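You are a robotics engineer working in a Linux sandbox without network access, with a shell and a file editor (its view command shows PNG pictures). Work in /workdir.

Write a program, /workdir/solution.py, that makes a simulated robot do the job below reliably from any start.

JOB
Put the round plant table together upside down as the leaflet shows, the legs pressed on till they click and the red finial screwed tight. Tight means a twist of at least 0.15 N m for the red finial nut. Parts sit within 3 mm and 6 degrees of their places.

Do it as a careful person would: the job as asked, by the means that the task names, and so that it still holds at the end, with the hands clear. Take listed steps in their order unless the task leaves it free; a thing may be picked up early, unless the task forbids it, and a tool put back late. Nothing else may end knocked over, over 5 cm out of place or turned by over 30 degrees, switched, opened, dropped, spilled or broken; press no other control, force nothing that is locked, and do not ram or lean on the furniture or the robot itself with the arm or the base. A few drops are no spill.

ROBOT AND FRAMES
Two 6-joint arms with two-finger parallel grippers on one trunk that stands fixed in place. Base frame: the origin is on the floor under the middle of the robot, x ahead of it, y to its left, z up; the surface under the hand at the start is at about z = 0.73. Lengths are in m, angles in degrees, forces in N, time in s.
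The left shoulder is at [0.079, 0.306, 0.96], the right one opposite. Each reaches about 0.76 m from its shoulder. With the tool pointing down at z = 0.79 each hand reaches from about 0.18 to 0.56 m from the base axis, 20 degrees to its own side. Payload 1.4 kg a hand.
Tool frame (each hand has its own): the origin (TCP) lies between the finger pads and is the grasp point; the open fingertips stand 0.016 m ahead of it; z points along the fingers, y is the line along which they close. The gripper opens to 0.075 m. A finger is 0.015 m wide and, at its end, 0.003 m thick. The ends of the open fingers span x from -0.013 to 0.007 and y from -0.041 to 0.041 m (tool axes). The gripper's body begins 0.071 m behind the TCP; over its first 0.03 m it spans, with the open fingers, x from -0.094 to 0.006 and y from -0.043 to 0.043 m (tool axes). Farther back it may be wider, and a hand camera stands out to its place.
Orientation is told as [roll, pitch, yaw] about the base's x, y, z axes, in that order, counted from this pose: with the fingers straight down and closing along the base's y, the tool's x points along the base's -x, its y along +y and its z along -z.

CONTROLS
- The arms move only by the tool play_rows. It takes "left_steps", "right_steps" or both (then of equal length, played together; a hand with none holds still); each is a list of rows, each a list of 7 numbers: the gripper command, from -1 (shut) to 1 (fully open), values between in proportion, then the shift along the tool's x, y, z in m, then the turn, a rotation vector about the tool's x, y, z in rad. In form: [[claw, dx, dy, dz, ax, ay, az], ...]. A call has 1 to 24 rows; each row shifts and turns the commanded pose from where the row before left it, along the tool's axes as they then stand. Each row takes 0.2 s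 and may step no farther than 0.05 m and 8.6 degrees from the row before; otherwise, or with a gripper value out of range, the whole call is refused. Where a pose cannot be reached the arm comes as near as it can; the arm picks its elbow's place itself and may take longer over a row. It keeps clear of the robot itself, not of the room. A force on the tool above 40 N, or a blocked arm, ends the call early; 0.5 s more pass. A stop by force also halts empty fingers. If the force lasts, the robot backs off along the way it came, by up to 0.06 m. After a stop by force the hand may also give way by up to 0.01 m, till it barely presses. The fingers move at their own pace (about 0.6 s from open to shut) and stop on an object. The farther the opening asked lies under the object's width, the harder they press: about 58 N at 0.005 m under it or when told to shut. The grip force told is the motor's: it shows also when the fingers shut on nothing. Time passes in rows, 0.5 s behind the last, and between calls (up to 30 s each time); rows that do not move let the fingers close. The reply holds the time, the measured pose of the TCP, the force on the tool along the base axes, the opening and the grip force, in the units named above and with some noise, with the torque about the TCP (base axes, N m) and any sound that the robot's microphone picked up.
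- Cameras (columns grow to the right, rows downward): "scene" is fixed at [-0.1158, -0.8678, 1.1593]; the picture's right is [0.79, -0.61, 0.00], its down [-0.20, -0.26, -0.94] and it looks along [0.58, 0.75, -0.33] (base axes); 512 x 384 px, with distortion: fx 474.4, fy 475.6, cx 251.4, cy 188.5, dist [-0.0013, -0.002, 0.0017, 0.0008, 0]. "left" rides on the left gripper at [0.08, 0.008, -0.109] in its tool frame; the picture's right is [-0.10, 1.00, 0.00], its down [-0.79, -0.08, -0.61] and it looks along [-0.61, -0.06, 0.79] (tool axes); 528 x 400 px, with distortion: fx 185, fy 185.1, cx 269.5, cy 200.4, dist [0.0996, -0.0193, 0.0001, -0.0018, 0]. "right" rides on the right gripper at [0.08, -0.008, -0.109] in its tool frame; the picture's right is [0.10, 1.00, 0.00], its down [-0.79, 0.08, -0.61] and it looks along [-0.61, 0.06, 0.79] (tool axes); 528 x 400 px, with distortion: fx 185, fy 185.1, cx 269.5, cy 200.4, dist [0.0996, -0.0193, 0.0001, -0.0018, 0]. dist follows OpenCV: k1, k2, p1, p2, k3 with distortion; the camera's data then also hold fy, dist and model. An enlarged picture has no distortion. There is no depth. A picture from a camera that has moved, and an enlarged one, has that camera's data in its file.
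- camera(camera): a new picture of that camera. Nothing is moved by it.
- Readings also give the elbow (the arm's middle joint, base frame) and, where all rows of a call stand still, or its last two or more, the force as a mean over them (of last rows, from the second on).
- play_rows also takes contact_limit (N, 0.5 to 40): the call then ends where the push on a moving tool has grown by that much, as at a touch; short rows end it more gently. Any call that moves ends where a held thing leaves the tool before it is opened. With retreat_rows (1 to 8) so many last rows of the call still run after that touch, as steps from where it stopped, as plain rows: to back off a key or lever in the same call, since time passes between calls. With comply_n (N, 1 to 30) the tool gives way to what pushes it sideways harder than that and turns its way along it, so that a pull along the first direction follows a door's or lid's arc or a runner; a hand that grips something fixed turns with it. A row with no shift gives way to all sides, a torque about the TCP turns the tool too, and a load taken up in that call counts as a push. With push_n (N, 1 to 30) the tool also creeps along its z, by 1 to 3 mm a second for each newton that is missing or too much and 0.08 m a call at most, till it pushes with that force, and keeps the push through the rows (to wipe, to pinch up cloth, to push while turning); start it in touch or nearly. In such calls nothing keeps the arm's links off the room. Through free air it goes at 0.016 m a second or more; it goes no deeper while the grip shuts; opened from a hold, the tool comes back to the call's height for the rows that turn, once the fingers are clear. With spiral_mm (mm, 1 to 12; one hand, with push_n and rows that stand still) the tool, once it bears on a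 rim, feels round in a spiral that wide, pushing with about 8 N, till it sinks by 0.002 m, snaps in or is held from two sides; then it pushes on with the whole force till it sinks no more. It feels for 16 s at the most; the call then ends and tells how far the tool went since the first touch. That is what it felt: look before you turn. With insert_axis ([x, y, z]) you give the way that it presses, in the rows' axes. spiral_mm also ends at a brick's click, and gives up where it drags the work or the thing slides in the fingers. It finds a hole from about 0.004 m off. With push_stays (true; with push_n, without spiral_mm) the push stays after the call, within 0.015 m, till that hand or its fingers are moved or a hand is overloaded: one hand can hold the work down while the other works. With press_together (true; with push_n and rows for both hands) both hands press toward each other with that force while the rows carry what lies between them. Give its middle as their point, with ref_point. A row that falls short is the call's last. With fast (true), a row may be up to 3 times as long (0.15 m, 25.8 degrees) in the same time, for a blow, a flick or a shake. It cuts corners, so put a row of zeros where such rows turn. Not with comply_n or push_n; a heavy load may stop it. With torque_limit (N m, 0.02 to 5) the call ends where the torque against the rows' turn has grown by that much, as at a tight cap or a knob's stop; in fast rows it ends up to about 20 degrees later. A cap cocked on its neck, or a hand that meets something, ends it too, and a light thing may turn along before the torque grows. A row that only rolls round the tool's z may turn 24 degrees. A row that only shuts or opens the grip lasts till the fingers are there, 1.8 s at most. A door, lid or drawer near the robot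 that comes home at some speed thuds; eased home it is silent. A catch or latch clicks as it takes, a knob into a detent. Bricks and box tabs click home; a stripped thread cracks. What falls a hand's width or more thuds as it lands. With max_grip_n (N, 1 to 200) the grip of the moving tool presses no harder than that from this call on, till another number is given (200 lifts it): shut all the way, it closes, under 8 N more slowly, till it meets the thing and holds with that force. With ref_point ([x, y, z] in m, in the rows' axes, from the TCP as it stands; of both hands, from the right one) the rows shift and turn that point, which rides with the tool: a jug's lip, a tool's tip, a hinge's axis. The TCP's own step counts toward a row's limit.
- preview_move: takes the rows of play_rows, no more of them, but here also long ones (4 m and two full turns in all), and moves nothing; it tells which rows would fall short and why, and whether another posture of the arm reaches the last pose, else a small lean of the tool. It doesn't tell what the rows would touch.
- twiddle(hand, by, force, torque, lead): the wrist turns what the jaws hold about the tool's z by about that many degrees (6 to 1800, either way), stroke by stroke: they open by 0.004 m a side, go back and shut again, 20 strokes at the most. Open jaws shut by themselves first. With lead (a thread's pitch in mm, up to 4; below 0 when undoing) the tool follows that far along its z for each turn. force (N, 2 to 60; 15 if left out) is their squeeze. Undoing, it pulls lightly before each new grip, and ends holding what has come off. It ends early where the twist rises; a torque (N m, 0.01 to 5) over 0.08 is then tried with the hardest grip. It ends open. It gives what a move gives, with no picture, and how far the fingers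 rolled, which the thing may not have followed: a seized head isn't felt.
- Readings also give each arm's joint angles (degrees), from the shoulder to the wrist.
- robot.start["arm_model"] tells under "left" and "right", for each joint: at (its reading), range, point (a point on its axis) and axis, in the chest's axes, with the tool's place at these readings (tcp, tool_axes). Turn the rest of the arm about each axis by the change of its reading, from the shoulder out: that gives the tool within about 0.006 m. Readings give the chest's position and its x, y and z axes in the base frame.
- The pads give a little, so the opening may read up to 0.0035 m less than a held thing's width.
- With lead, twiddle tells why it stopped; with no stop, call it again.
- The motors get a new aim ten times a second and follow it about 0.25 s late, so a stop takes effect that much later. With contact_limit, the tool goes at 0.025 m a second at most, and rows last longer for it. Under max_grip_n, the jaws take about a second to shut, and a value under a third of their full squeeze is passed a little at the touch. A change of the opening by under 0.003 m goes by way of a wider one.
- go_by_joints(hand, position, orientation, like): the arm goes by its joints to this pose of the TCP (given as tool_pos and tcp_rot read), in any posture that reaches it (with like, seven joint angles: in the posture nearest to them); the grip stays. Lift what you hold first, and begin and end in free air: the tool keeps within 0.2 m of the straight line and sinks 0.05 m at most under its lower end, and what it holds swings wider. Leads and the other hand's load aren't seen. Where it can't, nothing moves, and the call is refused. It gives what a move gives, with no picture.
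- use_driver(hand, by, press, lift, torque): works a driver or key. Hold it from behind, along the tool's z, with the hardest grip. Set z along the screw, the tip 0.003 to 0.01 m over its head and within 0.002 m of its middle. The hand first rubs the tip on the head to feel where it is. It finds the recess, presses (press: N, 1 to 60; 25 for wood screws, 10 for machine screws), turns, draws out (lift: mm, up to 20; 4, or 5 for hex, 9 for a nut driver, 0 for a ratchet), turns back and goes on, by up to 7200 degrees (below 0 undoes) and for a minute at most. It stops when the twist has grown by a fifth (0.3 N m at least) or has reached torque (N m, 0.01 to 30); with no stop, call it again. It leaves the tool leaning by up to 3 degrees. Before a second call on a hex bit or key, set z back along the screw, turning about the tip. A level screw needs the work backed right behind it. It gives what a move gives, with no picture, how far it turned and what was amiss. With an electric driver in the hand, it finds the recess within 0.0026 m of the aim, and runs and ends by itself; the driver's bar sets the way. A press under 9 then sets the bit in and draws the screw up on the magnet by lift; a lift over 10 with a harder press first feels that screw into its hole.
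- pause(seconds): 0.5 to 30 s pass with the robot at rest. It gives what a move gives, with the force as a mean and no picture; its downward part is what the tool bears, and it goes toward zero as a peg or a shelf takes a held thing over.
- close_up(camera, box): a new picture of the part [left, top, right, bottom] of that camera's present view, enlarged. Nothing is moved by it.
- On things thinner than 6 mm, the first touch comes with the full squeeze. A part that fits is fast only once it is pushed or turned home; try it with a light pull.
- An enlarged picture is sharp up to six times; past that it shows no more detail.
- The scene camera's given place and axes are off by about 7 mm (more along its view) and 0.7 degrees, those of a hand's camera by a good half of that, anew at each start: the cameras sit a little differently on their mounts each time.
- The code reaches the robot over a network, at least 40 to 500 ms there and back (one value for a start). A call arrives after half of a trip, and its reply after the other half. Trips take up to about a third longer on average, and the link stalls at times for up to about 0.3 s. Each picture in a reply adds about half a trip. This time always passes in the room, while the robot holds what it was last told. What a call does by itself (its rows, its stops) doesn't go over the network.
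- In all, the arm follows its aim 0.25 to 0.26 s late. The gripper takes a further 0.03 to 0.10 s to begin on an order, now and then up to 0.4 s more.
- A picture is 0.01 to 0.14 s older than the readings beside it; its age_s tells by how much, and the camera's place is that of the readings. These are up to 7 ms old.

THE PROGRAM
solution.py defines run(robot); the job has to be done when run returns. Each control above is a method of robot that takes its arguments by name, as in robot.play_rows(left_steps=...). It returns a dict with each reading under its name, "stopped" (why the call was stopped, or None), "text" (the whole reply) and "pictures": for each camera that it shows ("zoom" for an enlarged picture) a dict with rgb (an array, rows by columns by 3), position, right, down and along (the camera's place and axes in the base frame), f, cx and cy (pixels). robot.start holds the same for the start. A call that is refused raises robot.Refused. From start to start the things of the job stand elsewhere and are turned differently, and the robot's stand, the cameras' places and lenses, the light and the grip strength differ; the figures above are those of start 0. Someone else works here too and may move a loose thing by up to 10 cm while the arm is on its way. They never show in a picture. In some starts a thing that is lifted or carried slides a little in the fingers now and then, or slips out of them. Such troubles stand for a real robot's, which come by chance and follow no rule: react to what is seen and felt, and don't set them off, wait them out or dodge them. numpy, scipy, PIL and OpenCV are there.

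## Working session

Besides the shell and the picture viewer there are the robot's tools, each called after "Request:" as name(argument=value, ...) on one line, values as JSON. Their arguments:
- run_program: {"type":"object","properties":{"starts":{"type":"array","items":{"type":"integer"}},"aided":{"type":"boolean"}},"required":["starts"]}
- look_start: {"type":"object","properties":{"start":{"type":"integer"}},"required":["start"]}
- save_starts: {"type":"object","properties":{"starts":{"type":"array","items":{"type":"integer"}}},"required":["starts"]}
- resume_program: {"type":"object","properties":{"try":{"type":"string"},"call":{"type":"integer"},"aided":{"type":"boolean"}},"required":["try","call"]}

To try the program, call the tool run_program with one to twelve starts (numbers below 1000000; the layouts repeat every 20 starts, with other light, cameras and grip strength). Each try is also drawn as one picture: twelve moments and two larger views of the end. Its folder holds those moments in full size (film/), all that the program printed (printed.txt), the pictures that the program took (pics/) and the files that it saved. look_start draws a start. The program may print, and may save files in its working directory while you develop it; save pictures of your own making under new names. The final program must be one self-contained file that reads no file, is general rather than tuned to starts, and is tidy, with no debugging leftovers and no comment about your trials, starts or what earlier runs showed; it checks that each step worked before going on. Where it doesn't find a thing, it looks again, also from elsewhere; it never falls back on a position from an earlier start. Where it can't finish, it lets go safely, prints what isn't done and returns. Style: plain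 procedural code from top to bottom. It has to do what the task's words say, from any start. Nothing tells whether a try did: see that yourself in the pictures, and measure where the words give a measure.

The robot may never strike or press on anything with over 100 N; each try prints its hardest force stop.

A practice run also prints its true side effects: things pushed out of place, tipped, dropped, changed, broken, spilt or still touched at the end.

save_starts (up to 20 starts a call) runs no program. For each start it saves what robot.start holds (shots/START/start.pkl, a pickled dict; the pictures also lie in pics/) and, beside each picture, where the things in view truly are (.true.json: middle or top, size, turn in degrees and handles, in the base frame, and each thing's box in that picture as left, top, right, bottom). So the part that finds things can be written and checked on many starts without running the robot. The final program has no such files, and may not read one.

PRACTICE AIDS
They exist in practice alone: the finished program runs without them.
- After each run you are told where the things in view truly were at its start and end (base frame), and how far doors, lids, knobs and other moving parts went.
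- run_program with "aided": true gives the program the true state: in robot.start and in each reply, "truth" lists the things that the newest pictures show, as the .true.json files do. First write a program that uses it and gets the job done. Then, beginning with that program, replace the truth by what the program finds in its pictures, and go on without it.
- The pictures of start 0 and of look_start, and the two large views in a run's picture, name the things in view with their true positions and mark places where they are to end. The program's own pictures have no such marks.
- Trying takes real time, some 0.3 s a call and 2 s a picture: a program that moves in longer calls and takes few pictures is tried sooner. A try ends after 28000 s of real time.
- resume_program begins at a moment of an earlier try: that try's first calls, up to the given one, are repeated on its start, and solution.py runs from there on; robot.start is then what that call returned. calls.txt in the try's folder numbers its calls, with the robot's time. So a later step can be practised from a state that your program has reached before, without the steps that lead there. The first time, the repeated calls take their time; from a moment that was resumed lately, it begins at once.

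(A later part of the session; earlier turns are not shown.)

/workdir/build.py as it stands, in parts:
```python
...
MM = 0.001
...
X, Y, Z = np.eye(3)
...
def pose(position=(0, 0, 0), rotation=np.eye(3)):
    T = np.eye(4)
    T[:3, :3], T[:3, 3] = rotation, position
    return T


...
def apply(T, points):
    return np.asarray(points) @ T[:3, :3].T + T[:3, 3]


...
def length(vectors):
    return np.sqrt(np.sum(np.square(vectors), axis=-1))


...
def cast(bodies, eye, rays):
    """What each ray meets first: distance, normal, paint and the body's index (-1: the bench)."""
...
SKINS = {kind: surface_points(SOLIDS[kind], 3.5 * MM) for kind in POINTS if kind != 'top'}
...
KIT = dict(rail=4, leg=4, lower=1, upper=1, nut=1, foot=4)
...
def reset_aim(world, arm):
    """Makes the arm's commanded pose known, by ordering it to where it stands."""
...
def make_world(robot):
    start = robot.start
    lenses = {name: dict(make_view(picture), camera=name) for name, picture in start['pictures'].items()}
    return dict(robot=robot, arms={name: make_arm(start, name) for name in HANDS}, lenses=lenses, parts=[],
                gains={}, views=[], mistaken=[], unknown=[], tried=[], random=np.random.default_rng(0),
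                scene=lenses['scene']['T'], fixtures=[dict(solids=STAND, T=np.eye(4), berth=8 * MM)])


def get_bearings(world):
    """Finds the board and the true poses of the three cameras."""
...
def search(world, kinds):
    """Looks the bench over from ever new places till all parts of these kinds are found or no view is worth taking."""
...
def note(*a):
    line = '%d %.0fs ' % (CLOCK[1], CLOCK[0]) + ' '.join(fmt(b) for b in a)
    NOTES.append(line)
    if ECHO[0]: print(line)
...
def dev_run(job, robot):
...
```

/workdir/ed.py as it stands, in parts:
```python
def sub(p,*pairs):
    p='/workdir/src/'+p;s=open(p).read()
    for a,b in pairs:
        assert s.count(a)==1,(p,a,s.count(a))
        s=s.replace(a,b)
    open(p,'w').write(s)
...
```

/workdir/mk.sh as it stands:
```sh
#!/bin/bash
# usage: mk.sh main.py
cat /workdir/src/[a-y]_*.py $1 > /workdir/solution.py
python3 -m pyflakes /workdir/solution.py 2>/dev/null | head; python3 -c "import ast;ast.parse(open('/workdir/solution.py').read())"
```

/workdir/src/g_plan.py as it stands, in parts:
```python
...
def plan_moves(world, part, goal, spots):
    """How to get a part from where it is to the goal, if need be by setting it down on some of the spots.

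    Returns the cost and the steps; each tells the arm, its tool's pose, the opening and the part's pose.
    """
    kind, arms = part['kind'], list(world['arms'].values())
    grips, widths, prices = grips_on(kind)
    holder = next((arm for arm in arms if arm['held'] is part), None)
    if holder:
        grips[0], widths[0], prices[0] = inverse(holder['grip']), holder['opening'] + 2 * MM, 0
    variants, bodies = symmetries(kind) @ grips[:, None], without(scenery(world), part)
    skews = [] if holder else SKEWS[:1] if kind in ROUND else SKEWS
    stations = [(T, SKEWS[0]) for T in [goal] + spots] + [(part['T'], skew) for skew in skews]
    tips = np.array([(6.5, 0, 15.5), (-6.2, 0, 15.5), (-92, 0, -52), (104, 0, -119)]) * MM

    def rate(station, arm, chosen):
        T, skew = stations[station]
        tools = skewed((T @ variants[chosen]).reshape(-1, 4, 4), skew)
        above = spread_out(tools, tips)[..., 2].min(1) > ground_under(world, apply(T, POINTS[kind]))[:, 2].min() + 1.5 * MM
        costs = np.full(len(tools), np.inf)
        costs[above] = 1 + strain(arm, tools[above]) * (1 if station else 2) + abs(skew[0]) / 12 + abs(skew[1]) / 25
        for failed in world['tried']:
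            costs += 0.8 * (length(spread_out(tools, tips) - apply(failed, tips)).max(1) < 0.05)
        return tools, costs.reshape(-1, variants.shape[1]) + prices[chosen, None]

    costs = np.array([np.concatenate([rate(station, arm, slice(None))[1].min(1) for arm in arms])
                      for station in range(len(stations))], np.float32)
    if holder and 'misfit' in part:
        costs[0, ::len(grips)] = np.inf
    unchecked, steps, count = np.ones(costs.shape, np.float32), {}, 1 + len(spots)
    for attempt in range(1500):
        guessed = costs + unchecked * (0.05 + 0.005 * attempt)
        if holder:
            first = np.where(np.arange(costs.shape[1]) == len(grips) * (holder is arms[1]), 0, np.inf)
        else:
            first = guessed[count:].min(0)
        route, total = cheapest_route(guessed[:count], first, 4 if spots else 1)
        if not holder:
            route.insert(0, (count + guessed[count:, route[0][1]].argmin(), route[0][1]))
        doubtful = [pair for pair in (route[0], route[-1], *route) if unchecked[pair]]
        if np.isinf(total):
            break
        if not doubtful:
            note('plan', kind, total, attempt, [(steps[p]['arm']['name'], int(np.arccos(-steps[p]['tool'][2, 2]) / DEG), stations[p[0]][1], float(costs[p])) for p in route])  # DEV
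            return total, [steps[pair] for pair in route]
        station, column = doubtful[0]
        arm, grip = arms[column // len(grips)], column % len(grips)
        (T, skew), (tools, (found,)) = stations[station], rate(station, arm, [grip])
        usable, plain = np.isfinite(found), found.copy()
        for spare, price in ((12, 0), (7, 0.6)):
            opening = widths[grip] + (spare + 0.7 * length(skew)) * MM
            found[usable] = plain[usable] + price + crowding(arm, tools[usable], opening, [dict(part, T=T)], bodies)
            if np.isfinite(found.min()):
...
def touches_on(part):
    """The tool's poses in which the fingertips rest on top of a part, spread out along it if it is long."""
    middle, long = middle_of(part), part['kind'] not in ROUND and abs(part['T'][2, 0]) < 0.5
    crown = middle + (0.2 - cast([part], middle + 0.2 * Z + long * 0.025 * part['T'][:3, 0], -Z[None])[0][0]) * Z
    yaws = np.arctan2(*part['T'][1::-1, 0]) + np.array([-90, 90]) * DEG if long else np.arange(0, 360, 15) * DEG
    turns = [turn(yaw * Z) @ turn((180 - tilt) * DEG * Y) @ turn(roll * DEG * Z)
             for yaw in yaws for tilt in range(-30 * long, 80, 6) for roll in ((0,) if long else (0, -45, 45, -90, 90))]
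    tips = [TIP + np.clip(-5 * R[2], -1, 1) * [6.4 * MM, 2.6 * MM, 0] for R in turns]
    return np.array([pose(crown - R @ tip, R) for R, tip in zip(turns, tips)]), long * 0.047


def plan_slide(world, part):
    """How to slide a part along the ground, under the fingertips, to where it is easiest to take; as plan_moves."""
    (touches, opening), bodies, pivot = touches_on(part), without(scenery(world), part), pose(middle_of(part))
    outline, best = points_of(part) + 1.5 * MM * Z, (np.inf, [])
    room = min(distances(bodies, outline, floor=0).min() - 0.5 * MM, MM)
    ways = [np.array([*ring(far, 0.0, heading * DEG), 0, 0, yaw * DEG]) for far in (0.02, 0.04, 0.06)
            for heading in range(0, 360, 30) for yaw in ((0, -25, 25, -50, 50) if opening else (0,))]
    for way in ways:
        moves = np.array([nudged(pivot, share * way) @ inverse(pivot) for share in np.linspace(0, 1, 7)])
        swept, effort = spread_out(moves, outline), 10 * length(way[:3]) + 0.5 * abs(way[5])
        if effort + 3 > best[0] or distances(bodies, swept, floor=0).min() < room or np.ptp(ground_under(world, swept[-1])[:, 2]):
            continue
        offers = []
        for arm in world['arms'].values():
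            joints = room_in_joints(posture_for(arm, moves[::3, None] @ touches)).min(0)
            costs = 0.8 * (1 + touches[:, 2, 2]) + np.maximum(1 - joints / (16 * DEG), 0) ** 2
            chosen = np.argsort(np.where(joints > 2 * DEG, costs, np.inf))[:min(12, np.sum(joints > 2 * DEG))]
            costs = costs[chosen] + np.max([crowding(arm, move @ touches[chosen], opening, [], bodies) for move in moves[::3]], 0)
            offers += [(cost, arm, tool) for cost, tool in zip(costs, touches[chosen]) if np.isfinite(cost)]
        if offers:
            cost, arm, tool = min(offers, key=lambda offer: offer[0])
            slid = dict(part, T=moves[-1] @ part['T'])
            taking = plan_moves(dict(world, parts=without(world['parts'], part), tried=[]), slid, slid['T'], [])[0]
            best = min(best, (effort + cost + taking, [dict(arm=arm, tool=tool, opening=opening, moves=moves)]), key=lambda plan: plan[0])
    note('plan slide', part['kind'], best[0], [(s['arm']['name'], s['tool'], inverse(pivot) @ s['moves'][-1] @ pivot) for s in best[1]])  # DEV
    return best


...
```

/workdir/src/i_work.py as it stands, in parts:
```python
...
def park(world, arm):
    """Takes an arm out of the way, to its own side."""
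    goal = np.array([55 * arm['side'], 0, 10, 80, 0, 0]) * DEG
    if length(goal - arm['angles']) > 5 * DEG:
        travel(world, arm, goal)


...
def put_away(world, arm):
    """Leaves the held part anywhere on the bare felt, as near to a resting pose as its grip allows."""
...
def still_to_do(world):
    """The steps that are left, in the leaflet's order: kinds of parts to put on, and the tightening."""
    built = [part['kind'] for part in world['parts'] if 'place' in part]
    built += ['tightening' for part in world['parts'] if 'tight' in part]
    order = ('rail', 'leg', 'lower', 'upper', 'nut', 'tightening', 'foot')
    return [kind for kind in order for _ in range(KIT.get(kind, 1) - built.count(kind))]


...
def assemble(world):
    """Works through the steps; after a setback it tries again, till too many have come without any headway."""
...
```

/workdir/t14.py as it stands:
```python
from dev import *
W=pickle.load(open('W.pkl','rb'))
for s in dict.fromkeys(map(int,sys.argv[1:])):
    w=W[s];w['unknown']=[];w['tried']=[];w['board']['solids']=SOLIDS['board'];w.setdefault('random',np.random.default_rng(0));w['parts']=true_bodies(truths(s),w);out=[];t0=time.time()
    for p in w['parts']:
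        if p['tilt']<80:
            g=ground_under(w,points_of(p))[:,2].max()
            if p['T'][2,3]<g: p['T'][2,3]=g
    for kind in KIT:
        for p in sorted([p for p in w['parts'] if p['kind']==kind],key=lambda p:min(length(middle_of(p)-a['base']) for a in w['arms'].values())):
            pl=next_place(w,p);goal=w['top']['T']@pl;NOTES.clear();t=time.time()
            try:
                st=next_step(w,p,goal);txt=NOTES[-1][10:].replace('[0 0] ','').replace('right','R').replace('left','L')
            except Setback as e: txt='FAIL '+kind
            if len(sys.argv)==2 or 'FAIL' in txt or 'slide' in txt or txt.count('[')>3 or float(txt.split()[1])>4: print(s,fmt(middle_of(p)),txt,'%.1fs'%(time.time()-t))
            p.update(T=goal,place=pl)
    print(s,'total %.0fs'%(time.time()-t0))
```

```bash
cd /workdir; export OMP_NUM_THREADS=1; cat > /tmp/e.py <<'E'
import sys;sys.path.insert(0,'/workdir')
from ed import *
sub('g_plan.py',('''    crown = middle + (0.2 - cast([part], middle + 0.2 * Z + long * 0.025 * part['T'][:3, 0], -Z[None])[0][0]) * Z
''','''    skin = apply(part['T'], SKINS[part['kind']]) - middle
    crown = middle + Z * np.mean([skin[length((skin - side * long * 0.025 * part['T'][:3, 0])[:, :2]) < 5 * MM, 2].max()
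                                  for side in (-1, 1)])
'''),
('''    Returns the cost and the steps; each tells the arm, its tool's pose, the opening and the part's pose.
''','''    Returns the cost and the steps; each tells the arm, its tool's pose, the opening and the part's pose.
    With no goal, it is enough to get the part into a hand.
'''),
("for T in [goal] + spots]","for T in [part['T'] if goal is None else goal] + spots]"),
('''{}, 1 + len(spots)
''','''{}, 1 + len(spots)
    if goal is None:
        costs[0] = unchecked[0] = 0
'''),
("            note('plan', kind,","            goal is None or note('plan', kind,"),
("return total, [steps[pair] for pair in route]","return total, [steps[pair] for pair in route if pair in steps]"),
("slid, slid['T'], [])[0]","slid, None, [])[0]"),("if effort + 3 > best[0]","if effort + 1.3 > best[0]"))
E
python3 /tmp/e.py; python3 t35.py 2>&1 | tail -n +10| head -50; (timeout 560 python3 t14.py 17 > /tmp/a.txt & timeout 560 python3 t14.py 5 > /tmp/b.txt; wait); cat /tmp/a.txt /tmp/b.txt | cut -c1-200
```

```text
(5, 'foot', (0.67, 0.02)) 1680 <742.6 -6.7 732.9 yaw 8.7 tilt 0.1>
  left <666.5 25.6 763.9 yaw 60.4 tilt 126.0> [-22.  74. -37.   9. -31.  73.] [25. 15. 25. 20. 38. 32.]
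  left <665.7 26.9 762.9 yaw 56.6 tilt 120.0> [-21.  73. -28.  -4. -35.  70.] [34. 14. 35. 23. 41. 32.]
  left <666.3 26.3 761.9 yaw -135.0 tilt 132.0> [-18.  84. -55.  20. -22. -68.] [ 7. 12.  8. 32. 35. 32.]
  left <666.3 26.3 761.9 yaw 45.0 tilt 132.0> [-26.  70. -25.   1. -16. 106.] [ 8.  5.  8.  4.  6. 19.]
  left <668.9 27.5 763.9 yaw -165.4 tilt 126.0> [-19.  82. -52.  12. -23. -26.] [11. 14. 11. 32. 39. 32.]
  left <664.6 27.9 759.6 yaw -135.0 tilt 120.0> [-17.  79. -34.  -9. -27. -72.] [28. 12. 31. 32. 44. 32.]
(17, 'nut', (0, 0)) 1680 <628.5 380.9 731.9 yaw -1.5 tilt 0.3>
  left <618.9 759.3 764.3 yaw 90.0 tilt 108.0> [ 45.  90. -52. -15. -43. 109.] [ 5.  4.  5. 32.  2. 23.]
  left <622.2 756.5 768.2 yaw 105.0 tilt 126.0> [ 40.  85. -58.   9. -20. 107.] [ 5. 10.  7. 32.  5. 32.]
  left <621.1 756.2 767.0 yaw 105.0 tilt 120.0> [ 40.  82. -46.  -5. -22. 105.] [ 9. 12.  9. 32.  7. 32.]
  left <620.2 755.9 765.7 yaw 105.0 tilt 114.0> [ 40.  82. -40. -18. -24. 102.] [11.  7. 11. 28. 10. 32.]
  left <623.3 753.8 768.2 yaw 120.0 tilt 126.0> [ 36.  85. -56.   5.  -5.  95.] [ 7.  9.  9. 32. 18. 32.]
  left <622.3 753.3 767.0 yaw 120.0 tilt 120.0> [ 36.  82. -44.  -9.  -6.  94.] [18.  5. 19. 27. 19. 22.]
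  left <624.2 751.2 769.1 yaw 142.1 tilt 114.0> [ 37.  82. -46. -14.  -7.  49.] [17.  9. 19. 28. 48. 22.]
  left <621.5 752.8 765.7 yaw -60.0 tilt 114.0> [ 45.  88. -53. -13. -14. -83.] [10. 13. 15. 32. 33. 32.]
  left <625.0 751.5 768.2 yaw -45.0 tilt 126.0> [ 40.  86. -58.   6.   3. -91.] [ 5. 16.  8. 32. 23. 32.]
  left <624.3 750.8 767.0 yaw -45.0 tilt 120.0> [ 40.  82. -46.  -9.   3. -91.] [17. 15. 20. 32. 23. 32.]
  left <623.6 750.1 765.7 yaw -45.0 tilt 114.0> [ 40.  82. -39. -21.   4. -91.] [23. 12. 24. 27. 24. 11.]
  left <627.3 749.8 768.2 yaw -30.0 tilt 126.0> [  37.   85.  -56.    7.   18. -103.] [ 7. 10.  9. 32. 11. 32.]
  left <626.8 748.8 767.0 yaw -30.0 tilt 120.0> [  36.   82.  -45.   -7.   20. -101.] [14.  6. 14. 27. 12. 27.]
  left <624.7 750.7 769.1 yaw -52.1 tilt 114.0> [ 35.  82. -48. -11.  22. -54.] [15.  3. 17. 31. 45. 27.]
17 (227.7 246.4 754.0) rail 2 2 [[L 0 1] [L 0 1]] 0.3s
17 (283.7 174.4 754.0) rail 3.34 83 [[L 0 2.05] [L 0 1.29]] 1.7s
17 (454.7 239.4 754.0) rail 2 2 [[L 0 1] [L 0 1]] 0.3s
17 (567.7 108.3 745.0) rail 2.08 2 [[L 14 1.03] [L 14 1.05]] 0.3s
17 (525.8 556.4 816.1) leg 2.18 2 [[L 22 1.06] [L 22 1.12]] 0.1s
17 (538.8 617.4 816.1) leg 2.32 2 [[L 30 1.11] [L 30 1.21]] 0.1s
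17 (551.8 678.3 816.1) leg 2.7 3 [[L 45 1.23] [L 45 1.47]] 0.1s
17 (564.8 738.3 816.1) leg 2.94 2 [[L 52 1.31] [L 52 1.63]] 0.1s
17 (326.7 183.4 755.5) lower 2 2 [[L 0 1] [L 0 1]] 0.2s
17 (254.7 171.4 753.0) upper 2.01 2 [[L 0 1] [L 0 1.01]] 0.2s
17 (632.8 759.3 748.0) slide nut 2.55 [[L <624.3 750.8 767.0 yaw -45.0 tilt 120.0> <-34.6 -20.0 0.0 yaw 0.0 tilt 0.0>]] 10.0s
17 (244.7 364.4 749.0) foot 2.15 4 [[L 14 1.06] [L 14 1.09]] 0.3s
17 (230.8 482.4 740.0) foot 2.06 2 [[L 0 1.03] [L 0 1.03]] 0.3s
17 (301.8 630.4 749.0) foot 2.06 2 [[L 0 1.03] [L 0 1.03]] 0.3s
17 (354.8 585.4 749.0) foot 2.06 2 [[L 0 1.03] [L 0 1.03]] 0.3s
17 total 15s
5 (320.9 -322.5 736.0) rail 5.28 5 [[R 37 1.17] [R 52 1.31] [R 52 1.39] [R 37 1.41]] 1.9s
5 (521.1 -268.8 754.0) rail 2.08 2 [[R 15 1.03] [R 14 1.05]] 0.3s
5 (632.0 -476.3 754.0) rail 3.18 2 [[R 38 [-8 0] 1.85] [R 37 1.33]] 0.3s
5 (687.0 -330.5 736.0) slide rail 3.39 [[R <679.9 -329.0 757.6 yaw 167.8 tilt 132.0> <17.3 10.0 0.0 yaw -25.0 tilt 0.0>]] 31.1s
5 (586.8 265.2 816.1) leg 3.2 4 [[L 60 1.4] [L 60 1.8]] 0.2s
5 (587.6 203.2 816.1) leg 2.5 2 [[L 37 1.17] [L 37 1.33]] 0.1s
5 (588.5 141.2 816.1) leg 2.5 2 [[L 37 1.17] [L 37 1.33]] 0.1s
5 (589.3 79.2 816.1) leg 2.32 2 [[L 30 1.11] [L 30 1.21]] 0.1s
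5 (475.3 -356.4 755.5) lower 2.08 2 [[R 14 1.03] [R 14 1.05]] 0.2s
5 (410.4 -357.3 753.0) upper 2.36 10 [[R 29 1.11] [R 29 1.26]] 0.4s
5 (317.2 88.4 739.0) nut 5.18 4 [[L 37 1.18] [L 52 1.33] [R 52 1.33] [R 37 1.34]] 1.9s
5 (463.6 351.5 740.0) foot 5.6 19 [[L 37 1.2] [L 52 1.35] [L 29 1.14] [L 60 1.92]] 2.7s
5 (448.4 149.3 749.0) foot 2.85 4 [[R 37 1.34] [R 37 1.51]] 0.3s
5 (527.8 116.3 749.0) foot 2.85 4 [[R 37 1.34] [R 37 1.51]] 0.4s
5 (673.2 19.3 740.0) slide foot 2.2 [[L <666.9 23.8 764.9 yaw -138.8 tilt 132.0> <0.0 40.0 0.0 yaw 0.0 tilt 0.0>]] 14.6s
5 total 55s
```

```bash
cd /workdir; cat > main.py <<'E'


def job(robot):
    world = make_world(robot)
    try:
        get_bearings(world)
        for arm in world['arms'].values():
            reset_aim(world, arm)
        search(world, KIT)
        assemble(world)
        clear_hands(world)
    except Setback as setback:
        print('Giving up:', setback)
    print('Not done: ' + ', '.join(still_to_do(world)) if still_to_do(world) else 'The table is put together.')

def run(robot):
    dev_run(job, robot)
E
cat >> src/i_work.py <<'E'


def clear_hands(world):
    """Puts down what is still held and takes both arms away from the work."""
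    for arm in world['arms'].values():
        with suppress(Setback):
            if arm['held']:
                put_away(world, arm)
            park(world, arm)
E
./mk.sh main.py
```

```text
(no output)
```

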